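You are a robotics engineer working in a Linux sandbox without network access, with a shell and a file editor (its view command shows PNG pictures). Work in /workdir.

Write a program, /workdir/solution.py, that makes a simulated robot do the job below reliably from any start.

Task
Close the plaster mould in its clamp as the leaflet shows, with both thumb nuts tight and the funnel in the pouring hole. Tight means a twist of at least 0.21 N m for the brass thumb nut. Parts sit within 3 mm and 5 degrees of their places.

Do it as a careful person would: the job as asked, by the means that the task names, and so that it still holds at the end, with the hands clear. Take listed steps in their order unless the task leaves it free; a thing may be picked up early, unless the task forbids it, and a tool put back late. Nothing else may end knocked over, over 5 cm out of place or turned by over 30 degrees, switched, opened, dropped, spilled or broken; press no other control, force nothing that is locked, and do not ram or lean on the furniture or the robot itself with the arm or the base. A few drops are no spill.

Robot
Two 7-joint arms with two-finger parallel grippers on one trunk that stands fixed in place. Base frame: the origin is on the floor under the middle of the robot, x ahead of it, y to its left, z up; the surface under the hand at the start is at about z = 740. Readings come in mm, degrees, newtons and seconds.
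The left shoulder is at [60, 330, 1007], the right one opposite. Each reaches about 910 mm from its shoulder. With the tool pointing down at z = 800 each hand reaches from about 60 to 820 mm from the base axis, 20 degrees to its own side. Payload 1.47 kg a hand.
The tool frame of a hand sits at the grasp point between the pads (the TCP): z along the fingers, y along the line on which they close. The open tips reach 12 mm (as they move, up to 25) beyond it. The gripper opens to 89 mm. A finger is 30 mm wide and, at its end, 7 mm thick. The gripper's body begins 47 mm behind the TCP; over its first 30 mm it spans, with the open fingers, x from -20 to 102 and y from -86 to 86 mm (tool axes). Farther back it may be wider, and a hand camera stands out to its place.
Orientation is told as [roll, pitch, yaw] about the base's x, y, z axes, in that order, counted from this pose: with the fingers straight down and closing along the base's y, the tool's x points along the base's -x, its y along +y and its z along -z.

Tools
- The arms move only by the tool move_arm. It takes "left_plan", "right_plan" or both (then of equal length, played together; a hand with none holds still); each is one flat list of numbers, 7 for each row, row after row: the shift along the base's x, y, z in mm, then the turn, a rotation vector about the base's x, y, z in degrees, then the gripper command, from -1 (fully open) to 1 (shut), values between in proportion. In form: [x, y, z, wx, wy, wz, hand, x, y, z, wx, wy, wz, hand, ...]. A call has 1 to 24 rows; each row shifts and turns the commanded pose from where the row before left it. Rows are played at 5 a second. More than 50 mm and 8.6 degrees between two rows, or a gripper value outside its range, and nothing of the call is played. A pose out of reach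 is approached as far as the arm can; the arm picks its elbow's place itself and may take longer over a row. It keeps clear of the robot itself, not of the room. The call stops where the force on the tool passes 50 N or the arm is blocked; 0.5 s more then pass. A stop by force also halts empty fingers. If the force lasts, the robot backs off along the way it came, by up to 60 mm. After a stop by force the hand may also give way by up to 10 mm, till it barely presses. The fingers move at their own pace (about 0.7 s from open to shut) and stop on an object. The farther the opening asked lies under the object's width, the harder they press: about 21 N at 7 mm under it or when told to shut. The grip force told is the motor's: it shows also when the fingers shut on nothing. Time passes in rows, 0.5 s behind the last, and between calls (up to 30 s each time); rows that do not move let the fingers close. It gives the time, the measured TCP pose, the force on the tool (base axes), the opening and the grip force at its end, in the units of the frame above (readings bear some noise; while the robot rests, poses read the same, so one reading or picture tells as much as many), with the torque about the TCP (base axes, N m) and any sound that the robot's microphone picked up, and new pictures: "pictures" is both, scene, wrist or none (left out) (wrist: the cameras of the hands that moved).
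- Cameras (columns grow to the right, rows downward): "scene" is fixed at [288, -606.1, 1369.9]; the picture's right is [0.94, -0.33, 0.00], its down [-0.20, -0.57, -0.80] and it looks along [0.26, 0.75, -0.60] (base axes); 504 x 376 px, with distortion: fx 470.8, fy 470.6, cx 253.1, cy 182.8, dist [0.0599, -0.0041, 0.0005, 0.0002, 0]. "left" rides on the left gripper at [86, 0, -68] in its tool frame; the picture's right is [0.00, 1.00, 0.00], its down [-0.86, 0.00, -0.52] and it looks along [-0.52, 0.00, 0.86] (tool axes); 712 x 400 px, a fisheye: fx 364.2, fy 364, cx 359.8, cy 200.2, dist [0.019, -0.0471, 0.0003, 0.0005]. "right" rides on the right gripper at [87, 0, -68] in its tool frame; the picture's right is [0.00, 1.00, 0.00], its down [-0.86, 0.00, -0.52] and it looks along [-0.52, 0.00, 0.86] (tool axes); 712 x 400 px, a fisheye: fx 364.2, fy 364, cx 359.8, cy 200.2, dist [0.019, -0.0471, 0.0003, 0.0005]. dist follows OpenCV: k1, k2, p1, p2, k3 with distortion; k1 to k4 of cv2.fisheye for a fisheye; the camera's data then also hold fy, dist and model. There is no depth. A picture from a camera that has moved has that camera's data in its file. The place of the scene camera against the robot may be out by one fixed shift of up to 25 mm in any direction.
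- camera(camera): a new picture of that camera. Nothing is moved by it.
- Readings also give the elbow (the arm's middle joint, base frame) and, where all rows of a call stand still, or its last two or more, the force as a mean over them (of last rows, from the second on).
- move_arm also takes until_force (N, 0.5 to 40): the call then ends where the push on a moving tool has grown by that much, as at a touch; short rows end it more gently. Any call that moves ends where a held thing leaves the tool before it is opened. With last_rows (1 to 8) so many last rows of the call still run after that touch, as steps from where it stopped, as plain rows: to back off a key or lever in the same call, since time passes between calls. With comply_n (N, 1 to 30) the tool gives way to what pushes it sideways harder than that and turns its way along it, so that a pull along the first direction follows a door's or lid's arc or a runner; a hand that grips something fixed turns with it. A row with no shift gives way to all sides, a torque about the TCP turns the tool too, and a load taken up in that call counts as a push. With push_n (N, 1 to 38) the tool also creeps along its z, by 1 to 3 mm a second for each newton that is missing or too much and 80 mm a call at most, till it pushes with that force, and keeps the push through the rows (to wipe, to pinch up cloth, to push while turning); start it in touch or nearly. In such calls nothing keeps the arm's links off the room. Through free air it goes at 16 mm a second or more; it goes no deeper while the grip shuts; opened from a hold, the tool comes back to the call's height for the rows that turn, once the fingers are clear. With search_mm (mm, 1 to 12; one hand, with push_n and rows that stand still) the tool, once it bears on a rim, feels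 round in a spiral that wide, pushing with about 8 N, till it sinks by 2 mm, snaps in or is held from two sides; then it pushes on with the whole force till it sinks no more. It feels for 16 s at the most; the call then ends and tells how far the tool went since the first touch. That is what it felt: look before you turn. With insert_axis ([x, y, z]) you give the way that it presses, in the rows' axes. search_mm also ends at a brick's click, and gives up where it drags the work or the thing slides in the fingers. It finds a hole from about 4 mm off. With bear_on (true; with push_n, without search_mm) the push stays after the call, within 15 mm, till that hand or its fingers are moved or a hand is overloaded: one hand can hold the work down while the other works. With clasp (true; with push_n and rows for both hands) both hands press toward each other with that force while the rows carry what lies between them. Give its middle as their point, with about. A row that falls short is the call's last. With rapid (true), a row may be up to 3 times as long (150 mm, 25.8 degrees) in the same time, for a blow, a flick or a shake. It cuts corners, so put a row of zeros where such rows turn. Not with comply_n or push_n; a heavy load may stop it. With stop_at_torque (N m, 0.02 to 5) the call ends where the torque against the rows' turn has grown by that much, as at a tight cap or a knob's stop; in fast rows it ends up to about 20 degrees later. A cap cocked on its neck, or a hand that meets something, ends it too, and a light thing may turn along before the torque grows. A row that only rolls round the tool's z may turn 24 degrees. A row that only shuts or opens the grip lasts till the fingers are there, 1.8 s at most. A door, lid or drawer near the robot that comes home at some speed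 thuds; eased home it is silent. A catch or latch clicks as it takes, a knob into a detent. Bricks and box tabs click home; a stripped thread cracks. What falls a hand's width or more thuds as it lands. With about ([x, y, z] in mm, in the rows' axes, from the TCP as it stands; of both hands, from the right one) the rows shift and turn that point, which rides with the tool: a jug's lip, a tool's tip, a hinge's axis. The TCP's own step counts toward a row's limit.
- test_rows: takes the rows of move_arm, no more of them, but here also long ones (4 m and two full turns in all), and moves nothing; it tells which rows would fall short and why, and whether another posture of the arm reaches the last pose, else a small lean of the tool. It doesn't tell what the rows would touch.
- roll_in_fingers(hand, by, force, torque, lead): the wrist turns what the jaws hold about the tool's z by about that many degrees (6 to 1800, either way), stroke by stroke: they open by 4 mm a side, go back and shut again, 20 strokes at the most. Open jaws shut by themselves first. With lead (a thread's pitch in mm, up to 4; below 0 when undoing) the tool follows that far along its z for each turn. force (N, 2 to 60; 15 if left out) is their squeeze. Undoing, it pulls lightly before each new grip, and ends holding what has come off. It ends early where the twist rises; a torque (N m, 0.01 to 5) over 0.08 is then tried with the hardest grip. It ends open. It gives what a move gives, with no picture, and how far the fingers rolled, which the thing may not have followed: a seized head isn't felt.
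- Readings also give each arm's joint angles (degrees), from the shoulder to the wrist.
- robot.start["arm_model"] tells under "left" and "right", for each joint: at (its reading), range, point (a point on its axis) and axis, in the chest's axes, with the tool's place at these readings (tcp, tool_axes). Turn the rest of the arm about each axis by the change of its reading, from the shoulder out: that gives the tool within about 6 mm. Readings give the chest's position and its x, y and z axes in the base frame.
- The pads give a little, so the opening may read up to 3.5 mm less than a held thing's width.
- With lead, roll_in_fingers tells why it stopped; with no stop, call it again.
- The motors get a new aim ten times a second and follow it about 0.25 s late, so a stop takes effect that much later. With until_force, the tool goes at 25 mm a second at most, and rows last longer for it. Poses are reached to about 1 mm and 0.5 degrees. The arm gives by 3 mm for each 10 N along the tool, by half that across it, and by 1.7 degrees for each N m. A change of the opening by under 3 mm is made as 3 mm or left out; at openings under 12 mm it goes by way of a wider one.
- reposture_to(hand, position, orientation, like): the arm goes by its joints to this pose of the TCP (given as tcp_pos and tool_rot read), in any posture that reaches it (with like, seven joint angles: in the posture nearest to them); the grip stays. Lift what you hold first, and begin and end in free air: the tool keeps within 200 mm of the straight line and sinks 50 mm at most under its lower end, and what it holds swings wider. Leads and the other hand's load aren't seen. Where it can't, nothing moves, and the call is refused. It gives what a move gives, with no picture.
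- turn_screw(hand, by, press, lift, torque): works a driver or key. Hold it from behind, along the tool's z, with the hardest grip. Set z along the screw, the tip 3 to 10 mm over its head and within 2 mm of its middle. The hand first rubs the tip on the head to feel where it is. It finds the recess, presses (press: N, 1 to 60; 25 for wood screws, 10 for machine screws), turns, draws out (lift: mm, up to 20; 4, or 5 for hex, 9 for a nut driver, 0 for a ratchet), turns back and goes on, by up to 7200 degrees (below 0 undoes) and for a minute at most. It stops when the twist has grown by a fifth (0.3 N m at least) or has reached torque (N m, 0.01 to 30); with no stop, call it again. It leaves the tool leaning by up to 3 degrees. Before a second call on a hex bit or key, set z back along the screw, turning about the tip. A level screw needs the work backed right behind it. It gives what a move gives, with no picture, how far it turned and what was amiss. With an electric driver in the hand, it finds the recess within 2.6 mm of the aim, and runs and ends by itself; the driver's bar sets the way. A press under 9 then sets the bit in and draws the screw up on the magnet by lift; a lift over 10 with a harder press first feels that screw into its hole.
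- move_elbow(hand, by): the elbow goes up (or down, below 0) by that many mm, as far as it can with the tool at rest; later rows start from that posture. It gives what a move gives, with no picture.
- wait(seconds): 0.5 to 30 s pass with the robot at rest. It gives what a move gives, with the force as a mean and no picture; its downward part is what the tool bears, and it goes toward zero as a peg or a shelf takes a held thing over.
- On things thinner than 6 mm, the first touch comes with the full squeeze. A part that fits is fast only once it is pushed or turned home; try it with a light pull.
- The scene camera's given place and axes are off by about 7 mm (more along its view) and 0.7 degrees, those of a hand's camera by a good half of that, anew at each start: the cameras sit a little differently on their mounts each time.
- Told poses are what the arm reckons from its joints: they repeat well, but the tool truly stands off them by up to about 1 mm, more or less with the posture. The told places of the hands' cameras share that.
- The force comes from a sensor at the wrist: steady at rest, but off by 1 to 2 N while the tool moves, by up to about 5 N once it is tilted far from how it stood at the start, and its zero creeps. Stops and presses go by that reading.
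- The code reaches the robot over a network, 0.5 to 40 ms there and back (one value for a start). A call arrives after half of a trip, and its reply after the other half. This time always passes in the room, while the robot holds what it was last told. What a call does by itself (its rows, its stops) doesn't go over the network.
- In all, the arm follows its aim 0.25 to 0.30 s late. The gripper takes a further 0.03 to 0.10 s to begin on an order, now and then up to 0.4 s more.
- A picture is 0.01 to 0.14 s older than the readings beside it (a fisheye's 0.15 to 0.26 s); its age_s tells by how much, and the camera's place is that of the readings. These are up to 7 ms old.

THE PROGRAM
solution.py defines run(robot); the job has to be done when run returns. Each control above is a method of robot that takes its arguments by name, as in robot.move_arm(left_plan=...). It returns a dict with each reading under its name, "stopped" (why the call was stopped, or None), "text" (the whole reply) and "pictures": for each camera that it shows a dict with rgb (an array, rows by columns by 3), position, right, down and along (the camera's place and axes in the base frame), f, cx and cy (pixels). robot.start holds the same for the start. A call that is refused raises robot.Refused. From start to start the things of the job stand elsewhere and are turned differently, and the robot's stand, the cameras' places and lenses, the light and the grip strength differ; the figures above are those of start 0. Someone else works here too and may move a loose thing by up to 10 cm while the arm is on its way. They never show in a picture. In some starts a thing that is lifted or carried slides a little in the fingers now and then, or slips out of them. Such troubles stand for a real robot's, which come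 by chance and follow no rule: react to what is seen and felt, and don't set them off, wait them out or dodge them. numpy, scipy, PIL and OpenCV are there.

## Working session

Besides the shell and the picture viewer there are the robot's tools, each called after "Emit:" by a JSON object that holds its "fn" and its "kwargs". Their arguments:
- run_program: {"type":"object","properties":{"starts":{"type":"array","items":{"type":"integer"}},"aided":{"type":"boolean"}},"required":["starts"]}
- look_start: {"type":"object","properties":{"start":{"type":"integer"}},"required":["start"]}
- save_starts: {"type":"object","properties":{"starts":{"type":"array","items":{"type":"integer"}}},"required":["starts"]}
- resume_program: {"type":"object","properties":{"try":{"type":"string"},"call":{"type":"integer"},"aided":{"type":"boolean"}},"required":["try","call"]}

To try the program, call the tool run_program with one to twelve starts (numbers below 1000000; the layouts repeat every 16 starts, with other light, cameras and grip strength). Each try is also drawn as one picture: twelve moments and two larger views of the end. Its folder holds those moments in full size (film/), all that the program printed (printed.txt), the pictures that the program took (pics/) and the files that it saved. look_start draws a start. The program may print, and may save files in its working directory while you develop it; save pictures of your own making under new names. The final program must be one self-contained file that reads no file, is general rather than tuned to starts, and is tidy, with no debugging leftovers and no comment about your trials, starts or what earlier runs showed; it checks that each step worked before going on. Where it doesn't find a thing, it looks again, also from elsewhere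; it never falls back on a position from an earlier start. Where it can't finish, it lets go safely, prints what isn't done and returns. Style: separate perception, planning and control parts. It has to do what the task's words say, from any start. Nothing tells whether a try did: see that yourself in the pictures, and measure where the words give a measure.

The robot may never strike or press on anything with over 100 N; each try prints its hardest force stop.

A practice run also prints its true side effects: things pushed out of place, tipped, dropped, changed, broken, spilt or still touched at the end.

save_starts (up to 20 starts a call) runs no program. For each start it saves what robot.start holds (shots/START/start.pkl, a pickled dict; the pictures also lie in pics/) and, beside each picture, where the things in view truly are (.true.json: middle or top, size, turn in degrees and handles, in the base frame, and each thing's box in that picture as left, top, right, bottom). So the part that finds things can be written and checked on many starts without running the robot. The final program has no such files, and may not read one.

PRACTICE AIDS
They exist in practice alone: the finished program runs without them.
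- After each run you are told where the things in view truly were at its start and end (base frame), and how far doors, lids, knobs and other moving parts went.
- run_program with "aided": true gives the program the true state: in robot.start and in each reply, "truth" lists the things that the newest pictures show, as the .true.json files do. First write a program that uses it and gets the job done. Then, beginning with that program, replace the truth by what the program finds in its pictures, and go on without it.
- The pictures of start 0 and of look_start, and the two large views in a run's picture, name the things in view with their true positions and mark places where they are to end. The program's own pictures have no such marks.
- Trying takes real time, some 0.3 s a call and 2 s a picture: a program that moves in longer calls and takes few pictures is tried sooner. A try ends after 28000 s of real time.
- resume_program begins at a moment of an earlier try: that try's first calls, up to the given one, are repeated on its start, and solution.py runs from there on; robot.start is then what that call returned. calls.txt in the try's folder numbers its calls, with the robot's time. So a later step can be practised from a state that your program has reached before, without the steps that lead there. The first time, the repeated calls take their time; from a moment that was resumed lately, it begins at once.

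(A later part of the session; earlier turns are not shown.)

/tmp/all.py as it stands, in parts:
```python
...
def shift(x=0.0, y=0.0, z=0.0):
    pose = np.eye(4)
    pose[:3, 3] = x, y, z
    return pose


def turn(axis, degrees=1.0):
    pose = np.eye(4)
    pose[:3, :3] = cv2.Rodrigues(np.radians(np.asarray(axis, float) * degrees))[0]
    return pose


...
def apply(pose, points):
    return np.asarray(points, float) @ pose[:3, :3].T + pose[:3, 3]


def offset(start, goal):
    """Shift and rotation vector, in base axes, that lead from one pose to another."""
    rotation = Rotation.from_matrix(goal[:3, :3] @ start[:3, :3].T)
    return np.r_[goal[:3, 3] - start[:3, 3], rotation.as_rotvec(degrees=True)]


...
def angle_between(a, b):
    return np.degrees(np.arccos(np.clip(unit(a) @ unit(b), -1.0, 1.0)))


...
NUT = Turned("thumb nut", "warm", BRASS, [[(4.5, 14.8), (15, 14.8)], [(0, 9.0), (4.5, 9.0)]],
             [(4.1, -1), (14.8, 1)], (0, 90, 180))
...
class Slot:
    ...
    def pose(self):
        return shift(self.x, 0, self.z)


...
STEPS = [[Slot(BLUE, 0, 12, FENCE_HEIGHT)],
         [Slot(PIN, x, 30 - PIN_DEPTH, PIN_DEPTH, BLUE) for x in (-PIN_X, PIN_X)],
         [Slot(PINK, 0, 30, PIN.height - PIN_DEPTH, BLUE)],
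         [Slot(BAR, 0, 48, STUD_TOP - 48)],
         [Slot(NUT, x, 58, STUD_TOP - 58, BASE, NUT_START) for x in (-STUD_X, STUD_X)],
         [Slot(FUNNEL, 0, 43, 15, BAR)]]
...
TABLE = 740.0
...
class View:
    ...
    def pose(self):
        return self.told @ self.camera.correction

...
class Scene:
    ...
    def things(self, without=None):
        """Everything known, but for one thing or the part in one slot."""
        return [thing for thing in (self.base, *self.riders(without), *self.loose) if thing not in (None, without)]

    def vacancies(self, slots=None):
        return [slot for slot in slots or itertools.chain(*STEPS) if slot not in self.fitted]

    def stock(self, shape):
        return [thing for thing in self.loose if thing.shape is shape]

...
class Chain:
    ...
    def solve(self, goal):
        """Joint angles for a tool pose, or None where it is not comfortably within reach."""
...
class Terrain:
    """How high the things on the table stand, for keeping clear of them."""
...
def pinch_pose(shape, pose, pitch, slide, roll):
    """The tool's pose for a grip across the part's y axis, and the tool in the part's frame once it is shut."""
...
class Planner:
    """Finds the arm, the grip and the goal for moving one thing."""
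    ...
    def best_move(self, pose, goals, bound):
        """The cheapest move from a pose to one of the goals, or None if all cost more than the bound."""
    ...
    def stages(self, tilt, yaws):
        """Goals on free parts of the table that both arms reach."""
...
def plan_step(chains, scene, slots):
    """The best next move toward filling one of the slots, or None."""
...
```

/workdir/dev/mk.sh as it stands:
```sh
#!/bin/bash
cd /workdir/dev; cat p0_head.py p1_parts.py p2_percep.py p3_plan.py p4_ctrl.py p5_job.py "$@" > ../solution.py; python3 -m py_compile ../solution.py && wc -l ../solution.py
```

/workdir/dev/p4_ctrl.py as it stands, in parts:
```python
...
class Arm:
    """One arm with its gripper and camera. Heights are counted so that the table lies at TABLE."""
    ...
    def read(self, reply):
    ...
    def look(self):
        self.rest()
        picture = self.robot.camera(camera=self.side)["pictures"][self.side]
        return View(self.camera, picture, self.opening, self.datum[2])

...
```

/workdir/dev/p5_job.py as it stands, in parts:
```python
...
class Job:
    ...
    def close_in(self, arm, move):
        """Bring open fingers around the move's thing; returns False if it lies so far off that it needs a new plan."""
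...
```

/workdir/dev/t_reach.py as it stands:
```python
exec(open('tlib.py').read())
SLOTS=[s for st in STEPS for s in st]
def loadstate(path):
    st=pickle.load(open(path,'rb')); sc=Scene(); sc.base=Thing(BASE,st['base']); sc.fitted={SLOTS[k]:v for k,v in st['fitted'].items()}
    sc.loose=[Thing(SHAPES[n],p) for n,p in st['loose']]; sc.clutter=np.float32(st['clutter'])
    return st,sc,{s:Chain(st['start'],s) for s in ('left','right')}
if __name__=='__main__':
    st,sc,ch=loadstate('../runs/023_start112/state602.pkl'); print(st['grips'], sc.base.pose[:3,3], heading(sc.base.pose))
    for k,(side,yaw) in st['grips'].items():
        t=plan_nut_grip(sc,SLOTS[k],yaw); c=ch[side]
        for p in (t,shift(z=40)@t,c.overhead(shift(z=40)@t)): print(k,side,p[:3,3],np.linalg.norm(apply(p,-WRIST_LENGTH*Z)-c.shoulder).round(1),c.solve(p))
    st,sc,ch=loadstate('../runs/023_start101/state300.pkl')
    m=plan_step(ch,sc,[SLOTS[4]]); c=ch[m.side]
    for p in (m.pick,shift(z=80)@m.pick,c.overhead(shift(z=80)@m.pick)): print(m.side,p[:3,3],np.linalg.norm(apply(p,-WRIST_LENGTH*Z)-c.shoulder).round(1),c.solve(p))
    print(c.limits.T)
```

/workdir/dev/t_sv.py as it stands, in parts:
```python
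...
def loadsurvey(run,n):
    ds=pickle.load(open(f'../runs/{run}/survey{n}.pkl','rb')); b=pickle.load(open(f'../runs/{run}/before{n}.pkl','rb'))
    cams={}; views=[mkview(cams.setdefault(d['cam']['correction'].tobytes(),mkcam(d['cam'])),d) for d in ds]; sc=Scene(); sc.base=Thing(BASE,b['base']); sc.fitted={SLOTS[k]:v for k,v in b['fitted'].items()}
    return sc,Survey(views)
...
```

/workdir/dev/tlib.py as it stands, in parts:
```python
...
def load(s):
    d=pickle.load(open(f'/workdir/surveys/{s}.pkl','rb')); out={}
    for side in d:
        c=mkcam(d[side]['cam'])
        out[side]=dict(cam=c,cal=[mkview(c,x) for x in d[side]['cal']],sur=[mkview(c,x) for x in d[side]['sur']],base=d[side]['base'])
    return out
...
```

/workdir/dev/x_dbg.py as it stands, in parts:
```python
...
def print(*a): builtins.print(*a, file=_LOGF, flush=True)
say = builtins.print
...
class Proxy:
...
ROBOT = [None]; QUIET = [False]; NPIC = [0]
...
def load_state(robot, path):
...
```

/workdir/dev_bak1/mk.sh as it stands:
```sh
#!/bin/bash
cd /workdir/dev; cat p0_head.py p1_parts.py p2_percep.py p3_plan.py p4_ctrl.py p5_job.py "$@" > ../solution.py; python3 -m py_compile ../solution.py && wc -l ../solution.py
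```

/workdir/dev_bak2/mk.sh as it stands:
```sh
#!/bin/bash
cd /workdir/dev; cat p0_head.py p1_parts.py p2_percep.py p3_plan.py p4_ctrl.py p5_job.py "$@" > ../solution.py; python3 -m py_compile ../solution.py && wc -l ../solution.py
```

View /tmp/m.png

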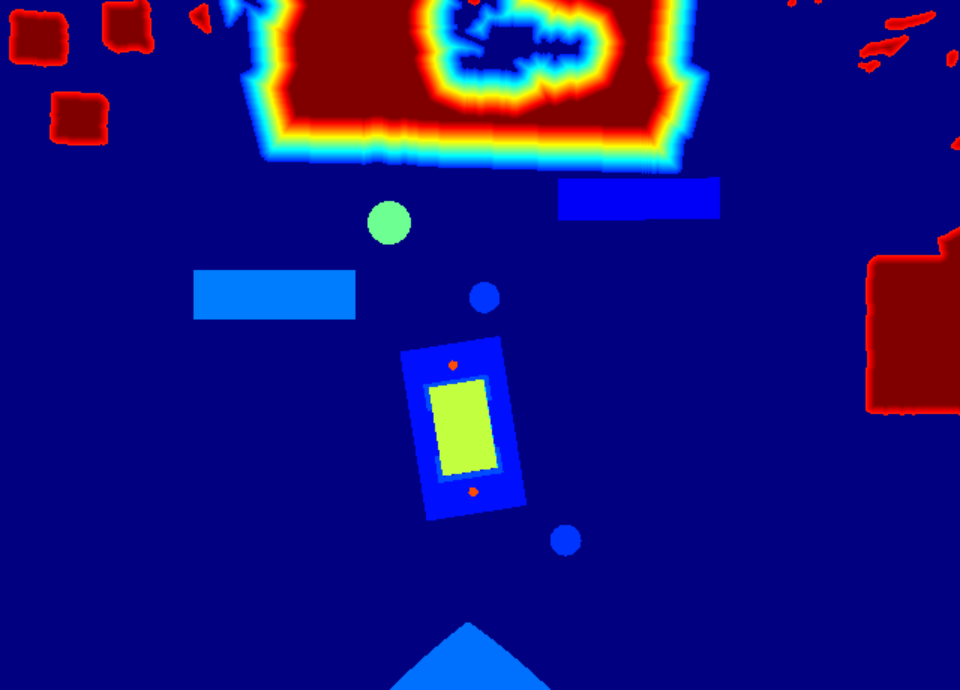

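View /workdir/runs/025_start124/film.png

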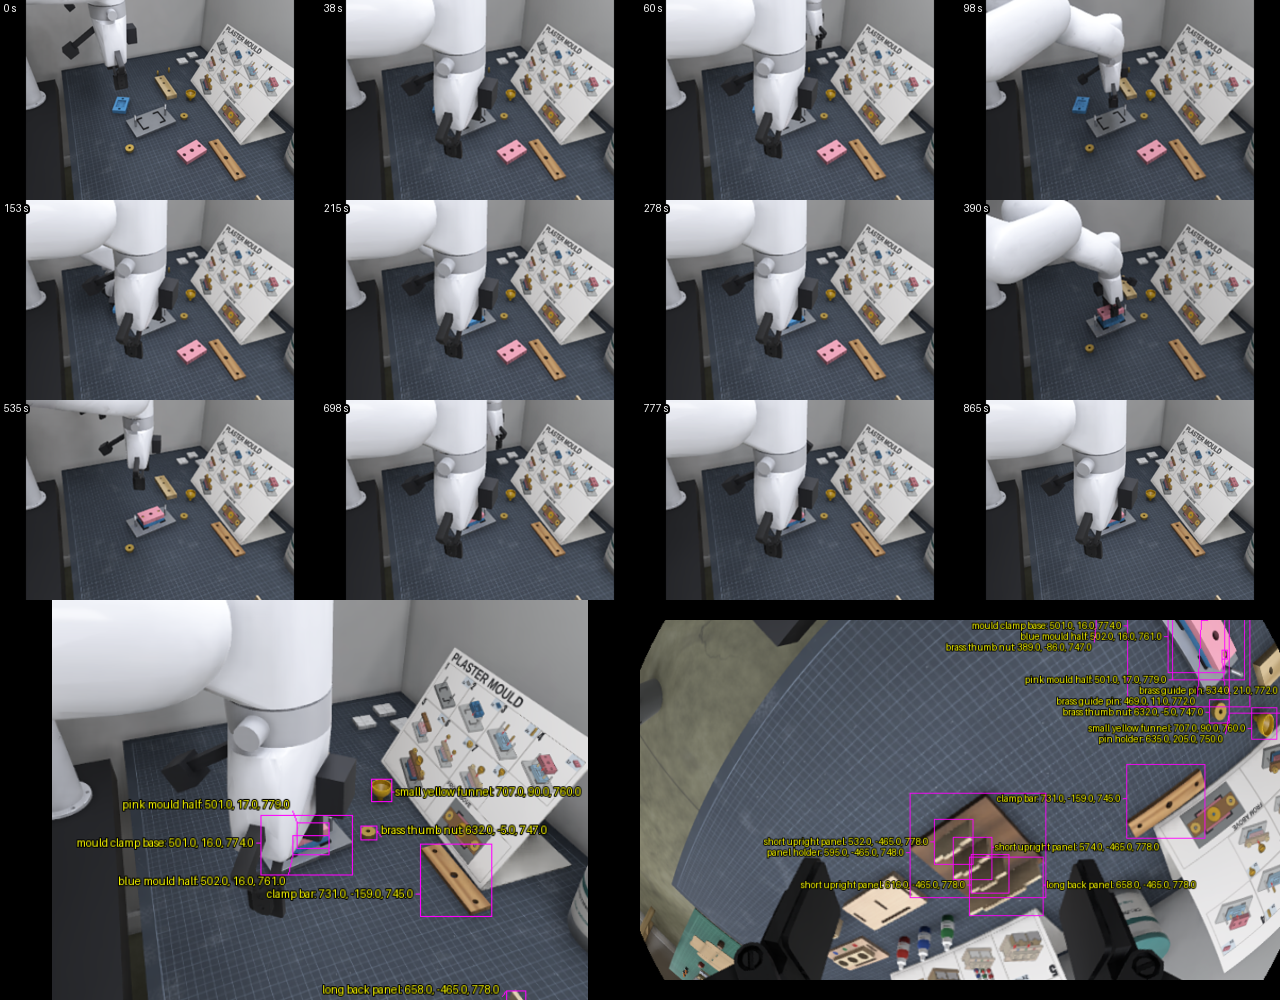

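```bash
cd /workdir/runs; for s in 113 115 116 118 120 122 125 126 127 128; do echo "== $s"; grep -v '^   \|^STATE\|^Setback' 025_start$s/log.txt | tr '\n' '|' | cut -c1-1800; echo; done
```

```text
== 113
[109] survey True missing []|[109] blue:l|[142] pin:l c3 t10/10|[175] pin:l c9 t20/20|[208] pink:r|[242] bar:l c4 t10/10|[276] nut:l|[300] screw 1090|[301] screw 900|[308] nut:r|[335] screw 1060|[336] screw 900|[356] screw 257T|[370] screw 193T|[384] screw 48T|[402] screw 45T|[416] screw 48T|[431] screw 1T|[438] funnel:l|The mould is closed, clamped and has its funnel.|

== 115
[109] survey True missing []|[109] blue:r|[141] pin:r c3 t10/10 6s|[171] pin:l c29 STAGE[672.  28.] up-0.0|[182] !! the guide pin is not between the fingers|[228] survey True missing []|[228] pin:l c29 STAGE[672.  28.] up-0.0 5s|[249] pin:l c29 t56/34 STAGE[528.  72.] up1.0|[271] pin:r|[307] pink:r|[338] bar:r|[354] slid [-0.8 -0.1  1.2 -0.  -0.5  0.1] s0.91|[368] nut:l|[396] screw 1080|[397] screw 900|[404] nut:r|[413] !! the right arm fell short of its pose|[460] survey True missing []|[460] nut:r|[468] !! the right arm fell short of its pose|[515] survey True missing []|[515] nut:r|[524] !! a finger met something beside the thumb nut|[570] survey True missing []|[570] nut:r|[595] screw 1080|[596] screw 900|[615] screw 245T|[635] screw 140 (it turns too hard, or the strokes slip, at about 0.26 N m)|[652] screw 10T|[673] screw 21T|[694] screw 11T|[701] funnel:r|The mould is closed, clamped and has its funnel.|

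== 116
[109] survey True missing []|[109] blue:l c3|[143] pin:l|[175] pin:l|[208] pink:r|[240] bar:r|[274] nut:r|[298] screw 1090|[299] screw 900|[306] nut:l|[331] screw 1080|[332] screw 900|[352] screw 256T|[367] screw 244T|[384] screw 20T|[398] screw 1T|[405] funnel:l|The mould is closed, clamped and has its funnel.|

== 118
[109] survey True missing []|[109] blue:l|[142] pin:l|[175] pin:l|[207] pink:r|[240] bar:r|[258] slid [-0.7  0.   0.7  0.  -0.8 -0.1] s0.83|[274] nut:l|[300] screw 1090|[301] screw 900|[308] nut:r|[335] screw 1090|[336] screw 900|[354] screw 258T|[372] screw 164T|[389] screw 23T|[408] screw 1T|[415] funnel:l|The mould is closed, clamped and has its funnel.|

== 120
[109] survey True missing []|[109] blue:l|[142] pin:l|[175] pin:l c8 t20/20|[207] pink:r|[242] bar:r|[274] nut:l|[302] screw 1090|[303] screw 900|[310] nut:r|[335] screw 1080|[336] screw 900|[353] screw 229T|[371] screw 140 (it turns too hard, or the strokes slip, at about 0.27 N m)|[391] screw 10T|[410] screw 10T|[417] funnel:l|The mould is closed, clamped and has its funnel.|

== 122
[109] survey True missing []|[109] blue:l|[144] pin:l|[176] pin:l c4 t10/10|[184] !! the guide pin is not between the fingers|[230] survey True missing []|[230] pin:l c4 t10/10|[261] pink:l|[295] bar:r|[330] nut:l|[358] screw 1090|[359] screw 900|[366] nut:r|[393] screw 1080|[394] screw 900|[414] screw 230T|[432] screw 162T|[452] screw 10T|[459] funnel:l|The mould is closed, clamped and has its funnel.|

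== 125
[109] survey True missing []|[109] blue:l|[142] pin:l|[174] pin:r c4 t10/10|[211] pink:r|[243] bar:r|[274] nut:l|[299] screw 1080|[300] screw 900|[307] nut:l c15 STAGE[528.  48.] up1.0|[326] nut:r|[352] screw 1090|[353] screw 890|[369] screw 222T|[383] screw 151T|[398] screw 1T|[405] funnel:r|The mould is closed, clamped and has its funnel.|

== 126
[109] survey True missing []|[109] blue:l|[142] pin:l|[174] pin:l|[207] pink:r|[243] bar:r|[262] slid [-0.8  0.   4.6  0.  -0.6  0. ] s0.93|[278] nut:r|[305] screw 1090|[306] screw 900|[313] nut:l c19 t10/10 STAGE[480. 120.] up1.0|[336] nut:l|[361] screw 1070|[362] screw 910|[376] screw 210T|[396] screw 192T|[416] screw 196T|[434] screw 51T|[451] screw 170T|[471] screw 1T|[478] funnel:l|The mould is closed, clamped and has its funnel.|

== 127
[109] survey True missing []|[109] blue:l c5 t4/0|[143] pin:l|[174] pin:l|[198] seek [ 1.2  2.1 -9.4]|[206] pink:r|[240] bar:r|[274] nut:l|[285] !! the thumb nut is not between the fingers|[331] survey True missing []|[331] nut:l|[356] screw 1090|[357] screw 900|[364] nut:r|[390] screw 1050|[391] screw 900|[392] screw 66|[412] screw 229T|[429] screw 163T|[447] screw 1T|[454] funnel:r|The mould is closed, clamped and has its funnel.|

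== 128
[109] survey True missing []|[109] blue:l|[144] pin:l|[174] pin:r c4 t10/10|[211] pink:r|[242] bar:r|[260] slid [-1.4 -0.1  2.2 -0.  -0.8  0.2] s0.95|[274] nut:r|[298] screw 1070|[299] screw 900|[306] nut:l|[333] screw 1090|[334] screw 900|[348] screw 217T|[368] screw 239T|[387] screw 47T|[404] screw 10T|[411] funnel:l|The mould is closed, clamped and has its funnel.|
```

```bash
cd /workdir/runs; grep -v '^   \|^STATE\|^Setback' 025_start117/log.txt | tr '\n' '|' | cut -c1-4000; echo; grep -B12 -A3 'not seen between' 025_start124/log.txt | head -40
```

```text
[109] survey True missing []|[109] blue:l|[128] slid [ 0.3 -0.   2.5  0.   0.3 -0. ] s0.95|[143] pin:l|[175] pin:r c4 t10/10|[194] slid [-0.3  0.   1.9  0.   0.   0. ] s0.69|[210] pink:r|[244] bar:r|[262] slid [-0.3  0.   4.7 -0.  -0.6 -0. ] s0.92|[278] nut:l|[305] screw 1080|[306] screw 900|[313] nut:l c18 t10/10 STAGE[504.  96.] up1.0|[325] !! the left arm was stopped in row 6 (left hand): the held thing left the tool; the commanded pose is now the measured one|[371] survey True missing []|[371] nut:l c21 t20/20 STAGE[504.  96.] up1.0|[395] nut:r|[412] !! the right arm was stopped in row 6 (right hand): the held thing left the tool; the commanded pose is now the measured one|[458] survey True missing []|[458] nut:l c15 STAGE[504.  96.] up-1.0 10s|[479] nut:l c15 STAGE[504.  96.] up-1.0 9s|[502] nut:l c15 STAGE[504.  96.] up-1.0 10s|[517] !! the left arm was stopped in row 5 (left hand): the held thing left the tool; the commanded pose is now the measured one|[563] survey True missing []|[563] nut:l c15 STAGE[504.  96.] up-1.0 10s|[584] nut:l c15 STAGE[504.  96.] up-1.0 10s|[607] nut:l c15 STAGE[504.  96.] up-1.0 9s|[624] slid [-0.  -0.   3.5 -0.   0.   0. ] s1.00|[628] nut:l c15 STAGE[504.  96.] up-1.0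 10s|[650] nut:l c15 STAGE[504.  96.] up-1.0 10s|[671] nut:l c15 STAGE[504.  96.] up-1.0 10s|[687] slid [-0.   0.   2.7 -0.   0.   0. ] s1.00|[691] nut:l c15 STAGE[504.  96.] up-1.0 10s|[713] nut:l c15 STAGE[504.  96.] up-1.0 9s|[733] nut:l c15 STAGE[504.  96.] up-1.0 9s|[754] nut:l c15 STAGE[504.  96.] up-1.0 9s|[775] !! the thumb nut does not get to its place|[821] survey True missing []|[821] nut:l c15 STAGE[504.  96.] up-1.0 10s|[843] nut:l c15 STAGE[504.  96.] up-1.0 10s|[863] nut:l c15 STAGE[504.  96.] up-1.0 10s|[884] nut:l c15 STAGE[504.  96.] up-1.0 9s|[905] nut:l c15 STAGE[504.  96.] up-1.0 9s|[928] nut:l c15 STAGE[504.  96.] up-1.0 9s|[950] nut:l c15 STAGE[504.  96.] up-1.0 9s|[970] nut:l c15 STAGE[504.  96.] up-1.0 9s|[993] nut:l c15 STAGE[504.  96.] up-1.0 9s|[1016] nut:l c15 STAGE[504.  96.] up-1.0 9s|[1037] !! the thumb nut does not get to its place|[1083] survey True missing []|[1083] nut:l c15 STAGE[504.  96.] up-1.0 9s|[1106] nut:l c15 STAGE[504.  96.] up-1.0 9s|[1121] !! the left arm was stopped in row 5 (left hand): the held thing left the tool; the commanded pose is now the measured one|[1167] survey True missing []|[1167] nut:r|[1192] screw 1080|[1193] screw 900|[1210] screw 246T|[1227] screw 108 (it turns too hard, or the strokes slip, at about 0.26 N m)|[1244] screw 47T|[1261] screw 54T|[1281] screw 141T|[1298] screw 1T|[1305] funnel:l c9 t10/52|The mould is closed, clamped and has its funnel.|

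   [145] f010_base rest d=[ 0.13  0.25 -0.34 -0.    0.    0.  ] s=0.97 n=455
   [145] f011_blue rest d=[ 0.08 -0.37  0.03  0.22  0.2   0.06] s=0.98 n=385
STATE 145
[145] pin:l
   [150] f012_pin rest d=[0.5  0.26 0.   0.   0.   0.  ] s=0.80 n=60
   settle (0.2 0.1 -0.2 0.2)
   feel False [-0.04  0.53 -0.68  0.   -0.1   0.1 ] [-0.2  0.2  0. ]
   [154] f013_pin rest d=[-0.6  -0.26 -0.74  0.    0.    0.  ] s=0.83 n=62
   [154] f014_pin rest d=[-0.09 -0.04 -0.24  0.    0.    0.  ] s=0.77 n=116
   settle 
   [157] f015_pin hand d=[-0.06 -0.   -0.   -0.01  0.01  0.  ] s=0.66 n=23
   [161] f016_pin hand d=[-0.    0.01 -0.21 -0.   -0.    0.  ] s=0.37 n=13
[161] !! the guide pin is not seen between the fingers
Setback: the guide pin is not seen between the fingers.
   [166] f017_pin hand d=[-0.    0.   -0.04  0.    0.   -0.  ] s=0.86 n=30
   feel False [-0.51  0.07  0.45  0.17 -0.12  0.  ] [-0.2 -0.1  0.1]
   feel True [-0.71 -0.03 14.51  0.17 -0.12  0.  ] [0.2 0.4 0.6]
```

```bash
cd /workdir/dev; cat > t_117.py <<'E'
__name__='x'
exec(open('t_reach.py').read())
st,sc,ch=loadstate('../runs/025_start117/state479.pkl')
nut=sc.stock(NUT)[0]; print(nut.pose)
P=Planner(ch,sc,nut)
upright=P.stages(0,(0,))
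goals=[]
for goal in P.stages(90,range(0,360,30))[:24]:
    onward=P.best_move(goal.pose,upright,60)
    back=P.best_move(nut.pose,[goal],100)
    print(goal.pose[:3,3],goal.pose[:3,2].round(1),onward and round(onward.cost,1),back and round(back.cost,1))
side=P.stages(90,(0,))[0].pose
for pitch in P.PITCHES:
    pick,grip=pinch_pose(NUT,nut.pose,pitch,0,0)
    t=side@grip; t2=side@turn(Z,180)@grip
    p2,g2=pinch_pose(NUT,side,pitch,0,0)
    u=upright[0].pose@g2
    low=lambda t:round(apply(t,P.skin)[:,2].min()-TABLE,1)
    print(pitch,'inv pick',low(pick),'side place',angle_between(t[:3,2],-Z).round(),low(t),angle_between(t2[:3,2],-Z).round(),low(t2),'| side pick',low(p2),'up place',angle_between(u[:3,2],-Z).round(),low(u))
E
python3 t_117.py
```

```text
[[  0.87  -0.5    0.   504.  ]
 [ -0.5   -0.87   0.    96.  ]
 [  0.    -0.    -1.   755.  ]
 [  0.     0.     0.     1.  ]]
[528.  -72.  754.8] [1. 0. 0.] None None
[528.  -72.  754.8] [0.9 0.5 0. ] None None
[528.  -72.  754.8] [0.5 0.9 0. ] None None
[528.  -72.  754.8] [0. 1. 0.] None None
[528.  -72.  754.8] [-0.5  0.9  0. ] None None
[528.  -72.  754.8] [-0.9  0.5  0. ] None None
[528.  -72.  754.8] [-1.  0.  0.] None None
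[528.  -72.  754.8] [-0.9 -0.5  0. ] None None
[528.  -72.  754.8] [-0.5 -0.9  0. ] None None
[528.  -72.  754.8] [-0. -1.  0.] None None
[528.  -72.  754.8] [ 0.5 -0.9  0. ] None None
[528.  -72.  754.8] [ 0.9 -0.5  0. ] None None
[504.   96.  754.8] [1. 0. 0.] None None
[504.   96.  754.8] [0.9 0.5 0. ] None None
[504.   96.  754.8] [0.5 0.9 0. ] None None
[504.   96.  754.8] [0. 1. 0.] None None
[504.   96.  754.8] [-0.5  0.9  0. ] None None
[504.   96.  754.8] [-0.9  0.5  0. ] None None
[504.   96.  754.8] [-1.  0.  0.] None None
[504.   96.  754.8] [-0.9 -0.5  0. ] None None
[504.   96.  754.8] [-0.5 -0.9  0. ] None None
[504.   96.  754.8] [-0. -1.  0.] None None
[504.   96.  754.8] [ 0.5 -0.9  0. ] None None
[504.   96.  754.8] [ 0.9 -0.5  0. ] None None
0 inv pick 1.6 side place 90.0 -89.2 90.0 -70.2 | side pick 8.3 up place 90.0 -94.0
10 inv pick 1.6 side place 80.0 -80.5 100.0 -97.4 | side pick 8.3 up place 80.0 -80.4
-10 inv pick 1.6 side place 100.0 -104.0 80.0 -52.5 | side pick 8.3 up place 100.0 -113.6
20 inv pick 1.6 side place 70.0 -68.2 110.0 -134.7 | side pick 8.3 up place 70.0 -69.3
-20 inv pick 1.6 side place 110.0 -134.7 70.0 -32.2 | side pick 8.3 up place 110.0 -143.2
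30 inv pick 1.6 side place 60.0 -50.0 120.0 -179.6 | side pick 8.3 up place 60.0 -53.1
-30 inv pick 1.6 side place 120.0 -179.6 60.0 -9.2 | side pick 8.3 up place 120.0 -186.1
45 inv pick 1.6 side place 45.0 -18.1 135.0 -236.6 | side pick 8.3 up place 45.0 -22.9
-45 inv pick -10.1 side place 135.0 -236.6 45.0 -6.4 | side pick -3.4 up place 135.0 -241.4
56 inv pick 1.6 side place 34.0 -3.3 146.0 -267.7 | side pick 8.3 up place 34.0 -9.4
-56 inv pick -31.6 side place 146.0 -267.7 34.0 -3.3 | side pick -24.9 up place 146.0 -271.3
```

```bash
cd /workdir/runs; grep -B7 -A8 'not between' 025_start115/log.txt 025_start122/log.txt 025_start127/log.txt -h; for s in 122 127; do grep -A8 -m1 survey 025_start$s/log.txt; done; grep -B6 'fell short\|finger met' 025_start115/log.txt | grep -v Setback; sed -n '404,414p;515,526p' 025_start115/calls.txt | cut -c1-260
```

```text
   [171] f023_pin rest d=[0.6  0.4  0.12 0.24 0.58 0.  ] s=0.96 n=87
STATE 171
[171] pin:l c29 STAGE[672.  28.] up-0.0
   [178] f024_pin rest d=[-0.07 -0.46  0.   -0.    0.    1.17] s=0.88 n=66
   settle (0.5 -0.4 0.7 0.3)
   feel False [ 0.39 -0.8   0.32  0.17 -0.15  0.13] [-0.1  0.   0. ]
   [182] f025_pin rest d=[0. 0. 0. 0. 0. 0.] s=0.00 n=0
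[182] !! the guide pin is not between the fingers
Setback: the guide pin is not between the fingers.
   [228] f026_base rest d=[ 0.83 -1.03  1.14 -0.    0.    0.05] s=0.84 n=765
[228] survey True missing []
       pink half [ 383.9 -154.2  749. ] yaw 114 up 1.00
       clamp bar [ 544.2 -269.7  745. ] yaw 95 up 1.00
       pin holder [575.9 189.  750.5] yaw 82 up 1.00
       funnel [436.5   5.5 760.5] yaw 0 up 1.00
       thumb nut [718.1 190.2 747.5] yaw 0 up 1.00
       thumb nut [ 758.  -341.1  747.5] yaw 0 up 1.00
--
   [176] f023_pin rest d=[ 0.79 -0.38  0.59  0.41  1.19  0.  ] s=0.92 n=87
STATE 176
[176] pin:l c4 t10/10
   [180] f024_pin rest d=[ 0.08 -0.09  0.    0.    0.    0.  ] s=0.68 n=50
   settle (-0.0 -0.4 -0.1 0.2)
   feel False [-0.13 -0.21 -0.6   0.04  0.14 -0.12] [ 0.  -0.1  0.2]
   [184] f025_pin rest d=[-0.31  0.58  0.47  0.    0.    0.  ] s=0.31 n=23
[184] !! the guide pin is not between the fingers
Setback: the guide pin is not between the fingers.
   [230] f026_base rest d=[ 2.18  0.23  1.43  0.    0.   -0.07] s=0.93 n=705
[230] survey True missing []
       pink half [424.4  93.4 749. ] yaw -3 up 1.00
       clamp bar [ 516.4 -232.2  745. ] yaw 63 up 1.00
       pin holder [633.3 204.4 750.5] yaw 90 up 1.00
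       funnel [421.8  -1.5 760.5] yaw 0 up 1.00
       thumb nut [685.2  -7.  747.5] yaw 0 up 1.00
       thumb nut [429.3 184.5 747.5] yaw 0 up 1.00
--
   [274] f057_bar rest d=[-0.11  0.4  -0.96 -0.56  0.53 -0.3 ] s=1.00 n=368
STATE 274
[274] nut:l
   [281] f058_nut rest d=[ 0.39 -0.71  0.    0.    0.    0.  ] s=0.98 n=129
   settle (0.4 -0.2 0.3 0.3)
   feel False [ 0.05  0.01 -0.43  0.    0.    0.3 ] [-0.1  0.1 -0.3]
   [285] f059_nut rest d=[0. 0. 0. 0. 0. 0.] s=0.00 n=0
[285] !! the thumb nut is not between the fingers
Setback: the thumb nut is not between the fingers.
   [331] f060_base rest d=[-0.02  0.69  0.48 -0.    0.   -0.08] s=0.97 n=724
[331] survey True missing []
       pin holder [684.5 154.8 750.5] yaw 90 up 1.00
       funnel [614.2  22.7 760.5] yaw 0 up 1.00
       thumb nut [ 561.1 -233.9  747.5] yaw 0 up 1.00
       thumb nut [687.4 416.8 747.5] yaw 0 up 1.00
STATE 331
[331] nut:l
[109] survey True missing []
       blue half [548.8 206.8 749. ] yaw 81 up 1.00
       pink half [424.7  93.6 749. ] yaw -3 up 1.00
       clamp bar [ 516.6 -232.1  745. ] yaw 63 up 1.00
       pin holder [633.7 204.5 750.5] yaw 90 up 1.00
       funnel [421.8  -1.3 760.5] yaw 0 up 1.00
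       thumb nut [685.3  -6.7 747.5] yaw 0 up 1.00
       thumb nut [429.9 184.9 747.5] yaw 0 up 1.00
       guide pin [474.9 146.6 754. ] yaw 0 up 1.00
[109] survey True missing []
       blue half [769.6 181.2 749. ] yaw 70 up 1.00
       pink half [ 735.8 -345.7  749. ] yaw 141 up 1.00
       clamp bar [ 685.2 -213.3  745. ] yaw -5 up 1.00
       pin holder [684.4 154.7 750.5] yaw 90 up 1.00
       funnel [613.9  22.6 760.5] yaw 0 up 1.00
       thumb nut [652.4 361.5 747.5] yaw 0 up 1.00
       thumb nut [ 561.  -234.1  747.5] yaw 0 up 1.00
       guide pin [742.1 272.5 754. ] yaw 0 up 1.00
   [404] f080_nut rest d=[ 0.08  0.03 -0.13 -0.48 -0.85 -0.  ] s=0.88 n=233
   [404] f081_nut rest d=[-0.02  0.09 -3.55 -0.39 -0.77  0.  ] s=0.88 n=233
   [404] f082_nut rest d=[ 0.45 -0.11  1.81 -0.16  0.62 -0.  ] s=0.36 n=97
STATE 404
[404] nut:r
   [411] f083_nut rest d=[ 1.06 -0.11  0.    0.    0.    0.  ] s=0.97 n=127
[413] !! the right arm fell short of its pose
--
       pin holder [576.5 190.  750.5] yaw 82 up 1.00
       funnel [438.    7.6 760.5] yaw 0 up 1.00
       thumb nut [ 756.2 -340.4  747.5] yaw 0 up 1.00
STATE 460
[460] nut:r
   [466] f085_nut rest d=[-0.04 -0.68  0.    0.    0.    0.  ] s=0.95 n=124
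[468] !! the right arm fell short of its pose
--
       thumb nut [ 757.2 -338.   747.5] yaw 0 up 1.00
STATE 515
[515] nut:r
   [521] f087_nut rest d=[0.23 0.03 0.   0.   0.   0.  ] s=0.96 n=125
   settle (0.4 0.8 -0.6 0.4)(-0.4 -0.3 0.2 0.3)
   feel True [ 1.03 -0.49  7.47 -0.21 -0.24  0.1 ] [-0.1 -0.7 -0.7]
[524] !! a finger met something beside the thumb nut
404 652.4 s camera
405 654.3 s move_arm
406 656.6 s reposture_to
407 657.7 s move_arm
408 661.2 s reposture_to
409 662.3 s move_arm
410 663.3 s wait
411 663.3 s camera
412 664.6 s move_arm
413 665.4 s move_arm
414 666.4 s wait
515 780.4 s camera
516 787.5 s reposture_to
517 788.7 s move_arm
518 791.6 s reposture_to
519 792.9 s move_arm
520 793.9 s wait
521 793.9 s camera
522 795.3 s move_arm
523 796.0 s move_arm
524 799.0 s move_arm
525 800.0 s wait
526 801.4 s move_arm
```

```bash
cd /workdir/dev; python3 mont.py ../runs/025_start124 450 3 f015 f016 f017; cat mont.py
```

```text
import cv2,numpy as np,glob,sys
# mont.py dir size cols key...
d,size,cols=sys.argv[1],int(sys.argv[2]),int(sys.argv[3])
fs=[g for k in sys.argv[4:] for g in sorted(glob.glob(f'{d}/{k}*.png'))]
out=np.zeros((size*((len(fs)+cols-1)//cols),size*cols,3),np.uint8)
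for k,f in enumerate(fs):
    i=cv2.imread(f); s=size/max(i.shape[:2]); i=cv2.resize(i,(min(size,int(i.shape[1]*s)),min(size,int(i.shape[0]*s))),interpolation=cv2.INTER_AREA if s<1 else cv2.INTER_CUBIC)
    y,x=k//cols*size,k%cols*size; out[y:y+i.shape[0],x:x+i.shape[1]]=i; cv2.putText(out,f.split('/')[-1][:-4],(x+4,y+16),0,0.55,(0,255,255),1)
cv2.imwrite('/tmp/m.png',out)
```

View /tmp/m.png

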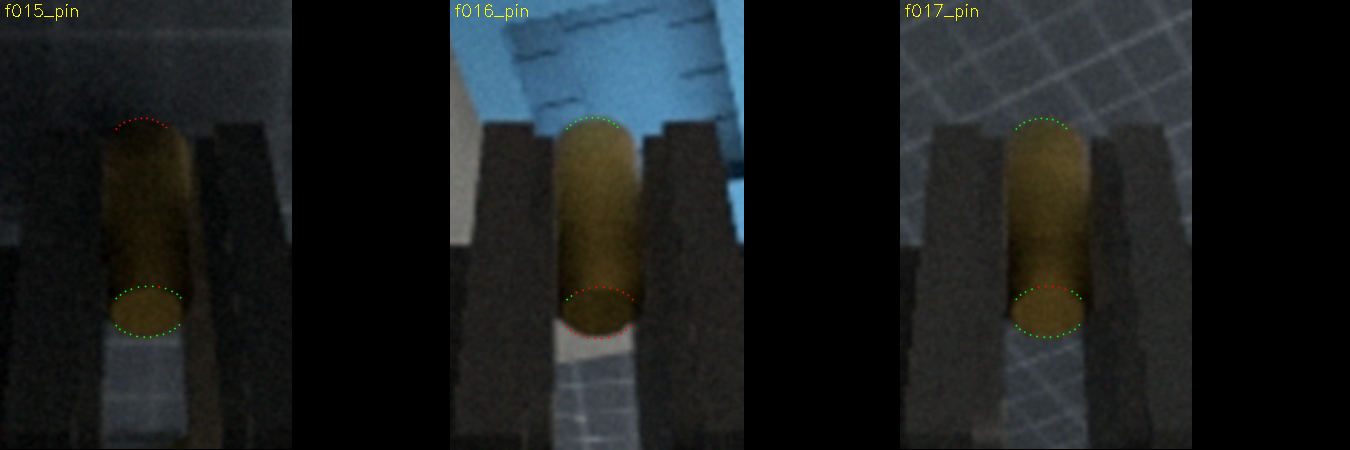

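```bash
cd /workdir/dev; cat > t_map.py <<'E'
import sys
path=sys.argv[1]
__name__='x'
exec(open('t_reach.py').read())
st,sc,ch=loadstate(path)
T=Terrain(sc.clutter,sc.things())
im=np.uint8(np.clip(T.heights*1.5,0,255)); im=cv2.applyColorMap(im,cv2.COLORMAP_JET)[::-1,::-1]
cv2.imwrite('/tmp/map.png',cv2.resize(im,None,fx=1.2,fy=1.2))
for step in STEPS:
    v=sc.vacancies(step)
    if v:
        m=plan_step(ch,sc,v); print(m.side,m.cost,m.pick,ch[m.side].solve(m.pick),ch[m.side].solve(shift(z=80)@m.pick)); break
E
python3 t_map.py ../runs/025_start115/state460.pkl; python3 t_map.py ../runs/025_start115/state515.pkl;  python3 t_map.py ../runs/025_start115/state570.pkl; ls ../runs/025_start115/pics | tail -60 | tr '\n' ' '; ls ../runs/025_start115/film
```

```text
right 0.40079591146184035 [[   1.     -0.      0.    756.19]
 [  -0.     -1.      0.   -340.45]
 [   0.      0.     -1.    768.99]
 [   0.      0.      0.      1.  ]] [-0.9  60.48 -0.   57.1  -0.   62.42 -0.87] [-0.9  55.36 -0.   53.04 -0.   71.6  -0.87]
right 0.40078941253788125 [[   1.     -0.      0.    757.2 ]
 [  -0.     -1.      0.   -338.04]
 [   0.      0.     -1.    768.99]
 [   0.      0.      0.      1.  ]] [-0.7  60.8  -0.   56.51 -0.   62.68 -0.67] [-0.7  55.73 -0.   52.37 -0.   71.89 -0.67]
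right 0.4007913248453762 [[   1.     -0.      0.    757.68]
 [  -0.     -1.      0.   -340.91]
 [   0.      0.     -1.    768.99]
 [   0.      0.      0.      1.  ]] [-0.94 60.97 -0.   56.19 -0.   62.83 -0.9 ] [-0.94 55.93 -0.   52.01 -0.   72.05 -0.9 ]
622_left.json 622_left.png 628_right.json 628_right.png 632_right.json 632_right.png 636_right.json 636_right.png 640_right.json 640_right.png 643_right.json 643_right.png 654_right.json 654_right.png 657_right.json 657_right.png 664_left.json 664_left.png 674_left.json 674_left.png 677_left.json 677_left.png 684_right.json 684_right.png 694_right.json 694_right.png 697_right.json 697_right.png 705_left.json 705_left.png 712_left.json 712_left.png 715_left.json 715_left.png 722_right.json 722_right.png 733_right.json 733_right.png 736_right.json 736_right.png 744_left.json 744_left.png 755_left.json 755_left.png 758_left.json 758_left.png 765_right.json 765_right.png 770_right.json 770_right.png 773_right.json 773_right.png 777_right.json 777_right.png 780_right.json 780_right.png 791_right.json 791_right.png 794_right.json 794_right.png 00_0s.png
01_37s.png
02_73s.png
03_125s.png
04_185s.png
05_255s.png
06_354s.png
07_486s.png
08_724s.png
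09_949s.png
10_1120s.png
11_1262s.png
```

View /tmp/map.png

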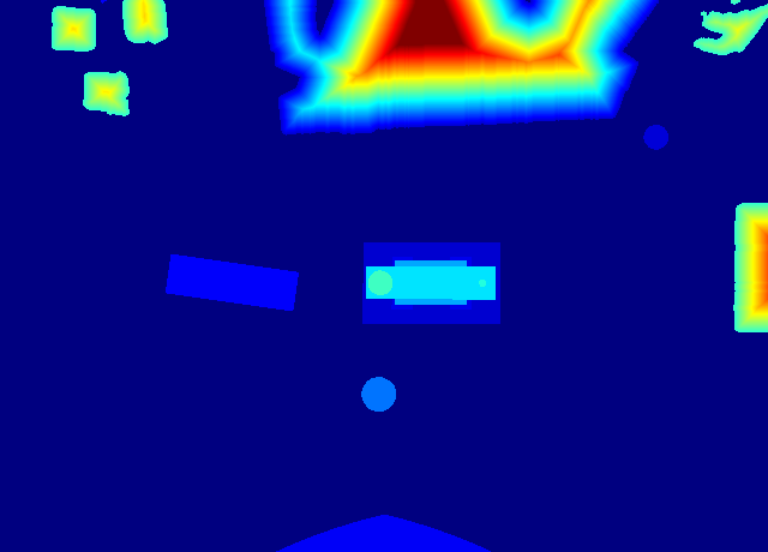

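```bash
cd /workdir/dev; cat > x_t.py <<'E'
def run(robot):
    ROBOT[0] = robot = Proxy(robot)
    job, _ = load_state(robot, '/workdir/runs/025_start115/state460.pkl')
    play = Arm.play
    def p(self, steps, **o):
        r = play(self, steps, **o); say('PLAY', np.sum(steps, axis=0).round(1), len(steps), o, '->', offset(self.aim, self.pose).round(1), self.joints, self.force, self.reply['text'][:150].replace('\n', ' ')); return r
    Arm.play = p
    move = plan_step(job.chains, job.scene, job.scene.vacancies(STEPS[4]))
    try: job.close_in(job.arms[move.side], move)
    except Trouble as e: say(e)
    job.arms['right'].look(); robot.camera(camera='scene')
E
./mk.sh x_dbg.py x_t.py
```

```text
1830 ../solution.py
```

Emit:
{"fn": "resume_program", "kwargs": {"try": "025_start115", "call": 460}}

```text
start 115: the program ran to its end; ended at 731 s after 13 calls; force stops 0; side effects: stone tub is still touched; picture: runs/026_start115/film.png
truly, at the start (base frame, mm): mould clamp base middle [575.0, -60.0, 774.0], turned -90.0 degrees; blue mould half middle [348.0, 7.0, 749.0], turned 60.0 degrees; pink mould half middle [383.0, -154.0, 749.0], turned -66.0 degrees; clamp bar middle [544.0, -269.0, 745.0], turned 95.0 degrees; brass guide pin middle [721.0, -49.0, 754.0], turned 137.0 degrees; brass guide pin middle [635.0, 259.0, 745.0], turned -106.0 degrees; small yellow funnel middle [437.0, 7.0, 760.0], turned 70.0 degrees; brass thumb nut middle [757.0, -337.0, 747.0], turned -32.0 degrees; brass thumb nut middle [718.0, 193.0, 747.0], turned -121.0 degrees; pin holder middle [576.0, 192.0, 750.0], turned -98.0 degrees; short upright panel middle [532.0, -515.0, 778.0], turned -90.0 degrees; short upright panel middle [574.0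, -515.0, 778.0], turned -90.0 degrees; short upright panel middle [616.0, -515.0, 778.0], turned -90.0 degrees; panel holder middle [595.0, -515.0, 748.0], turned -90.0 degrees
truly, at the end (base frame, mm): mould clamp base middle [575.0, -59.0, 774.0], turned -90.0 degrees; clamp bar middle [575.0, -58.0, 793.0], turned 90.0 degrees; brass thumb nut middle [757.0, -337.0, 747.0], turned -32.0 degrees; sealed casting stone tub middle [900.0, -395.0, 813.0], turned -98.0 degrees; long back panel middle [658.0, -515.0, 778.0], turned -90.0 degrees; short upright panel middle [616.0, -515.0, 778.0], turned -90.0 degrees; panel holder middle [595.0, -515.0, 748.0], turned -90.0 degrees; short upright panel middle [574.0, -515.0, 778.0], turned -90.0 degrees; mould leaflet middle [869.0, -74.0, 873.0], turned -87.0 degrees; short upright panel middle [532.0, -515.0, 778.0], turned -90.0 degrees; paint caddy leaflet middle [879.0, -730.0, 873.0], turned -90.0 degrees; pin holder middle [576.0, 192.0, 750.0], turned -98.0 degrees
PLAY [0. 0. 0. 0. 0. 0.] 1 {} -> [ 0.7  0.3  0.4  0.1  0.  -0.2] [   2.1  -30.7   -1.6  126.9   -0.7   83.9 -139. ] [ 0.2 -0.8 -0.8] clock: 721.9 left_tcp_pos: [380.8, 330.2, 1080.0] left_tool_rot: [0.0, 0.0, 39.9] left_wrist_force: [0.5, 0.0, 0.0] left_mean force: [0.46, -0.03, 0.0
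PLAY [  0.    0.  -51.5   0.    0.    0. ] 3 {} -> [ 0.6  0.2  0.1  0.1 -0.1 -0. ] [ 0.3 55.4 -2.5 53.2  2.3 71.4 28.2] [ 0.5 -0.9 -0.5] clock: 727.1 left_tcp_pos: [380.8, 330.2, 1080.0] left_tool_rot: [0.0, 0.0, 39.9] left_wrist_force: [0.4, -0.2, -0.1] left_moment: [0.04, 0.03, -0.01]
PLAY [  0.8   3.4 -35.   -0.1   0.1  -0. ] 3 {} -> [ 2.7 -0.7  5.4 -0.4 -1.4 -0.3] [ 0.9 56.4 -2.7 56.7  2.  65.7 28.9] [-1.1 -1.3  5.5] clock: 729.4 left_tcp_pos: [380.6, 330.3, 1080.0] left_tool_rot: [0.0, 0.0, 39.9] left_wrist_force: [0.3, -0.1, 0.0] left_moment: [0.03, 0.03, -0.01] 
PLAY [-2.7  0.7 -5.4  0.4  1.4  0.3] 1 {} -> [ 2.5 -1.1  5.3 -0.6 -1.3 -0.1] [ 1.  56.5 -2.8 56.6  1.9 65.8 28.8] [-2.  -2.  10.4] clock: 730.2 left_tcp_pos: [380.5, 330.3, 1080.1] left_tool_rot: [0.0, 0.0, 39.9] left_wrist_force: [0.4, -0.1, -0.1] left_moment: [0.04, 0.04, -0.01]
the right arm fell short of its pose
```

```bash
cd /workdir/dev; cat t_sv.py; cat > t_cl.py <<'E'
__name__='x'
exec(open('t_sv.py').read())
sv,sc=loadsurvey('025_start115',460)[:2]
E
python3 - <<'E'
import pickle,cv2,numpy as np
d=pickle.load(open('/workdir/runs/025_start115/survey460.pkl','rb'))
print([v['told'][:3,3].round() for v in d])
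ims=[v['rgb'][...,::-1] for v in d]
sel=[0,1,5,6]
cv2.imwrite('/tmp/m.png',np.vstack([np.hstack([ims[sel[0]],ims[sel[1]]]),np.hstack([ims[sel[2]],ims[sel[3]]])]))
E
```

```text
exec(open('tlib.py').read())
SLOTS=[s for st in STEPS for s in st]
def loadsurvey(run,n):
    ds=pickle.load(open(f'../runs/{run}/survey{n}.pkl','rb')); b=pickle.load(open(f'../runs/{run}/before{n}.pkl','rb'))
    cams={}; views=[mkview(cams.setdefault(d['cam']['correction'].tobytes(),mkcam(d['cam'])),d) for d in ds]; sc=Scene(); sc.base=Thing(BASE,b['base']); sc.fitted={SLOTS[k]:v for k,v in b['fitted'].items()}
    return sc,Survey(views)
if __name__=='__main__':
    conf=Survey.confirm
    def c(self,shape,pose,others):
        r,p=conf(self,shape,pose,others)
        if shape is PIN:
            m=self.match(shape,p,0)[0]; print('   pin',Thing(shape,p).middle().round(1),'up %.0f rating %.2f match %.2f support %.2f'%(p[2,2],r,m,r*r/max(m,1e-3)),len(self.watchers(p[:3,3])))
        return r,p
    Survey.confirm=c
    for a in sys.argv[1:]:
        run,n=a.split(':'); sc,sv=loadsurvey('023_start'+run,n); print(a); sc.update(sv)
        print([(t.shape.name,t.middle().round(0)) for t in sc.loose if t.shape in (PIN,NUT)])
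[array([ 424.,   56., 1098.]), array([ 598.,    0., 1018.]), array([ 459.,   -0., 1017.]), array([ 309.,   10., 1017.]), array([ 318., -158., 1018.]), array([ 474., -213., 1019.]), array([ 643., -184., 1019.]), array([ 424.,  -55., 1098.]), array([ 599.,    0., 1019.]), array([ 460.,    0., 1019.]), array([ 310.,   -9., 1018.]), array([ 319.,  158., 1018.]), array([ 475.,  213., 1018.]), array([ 644.,  184., 1019.])]
```

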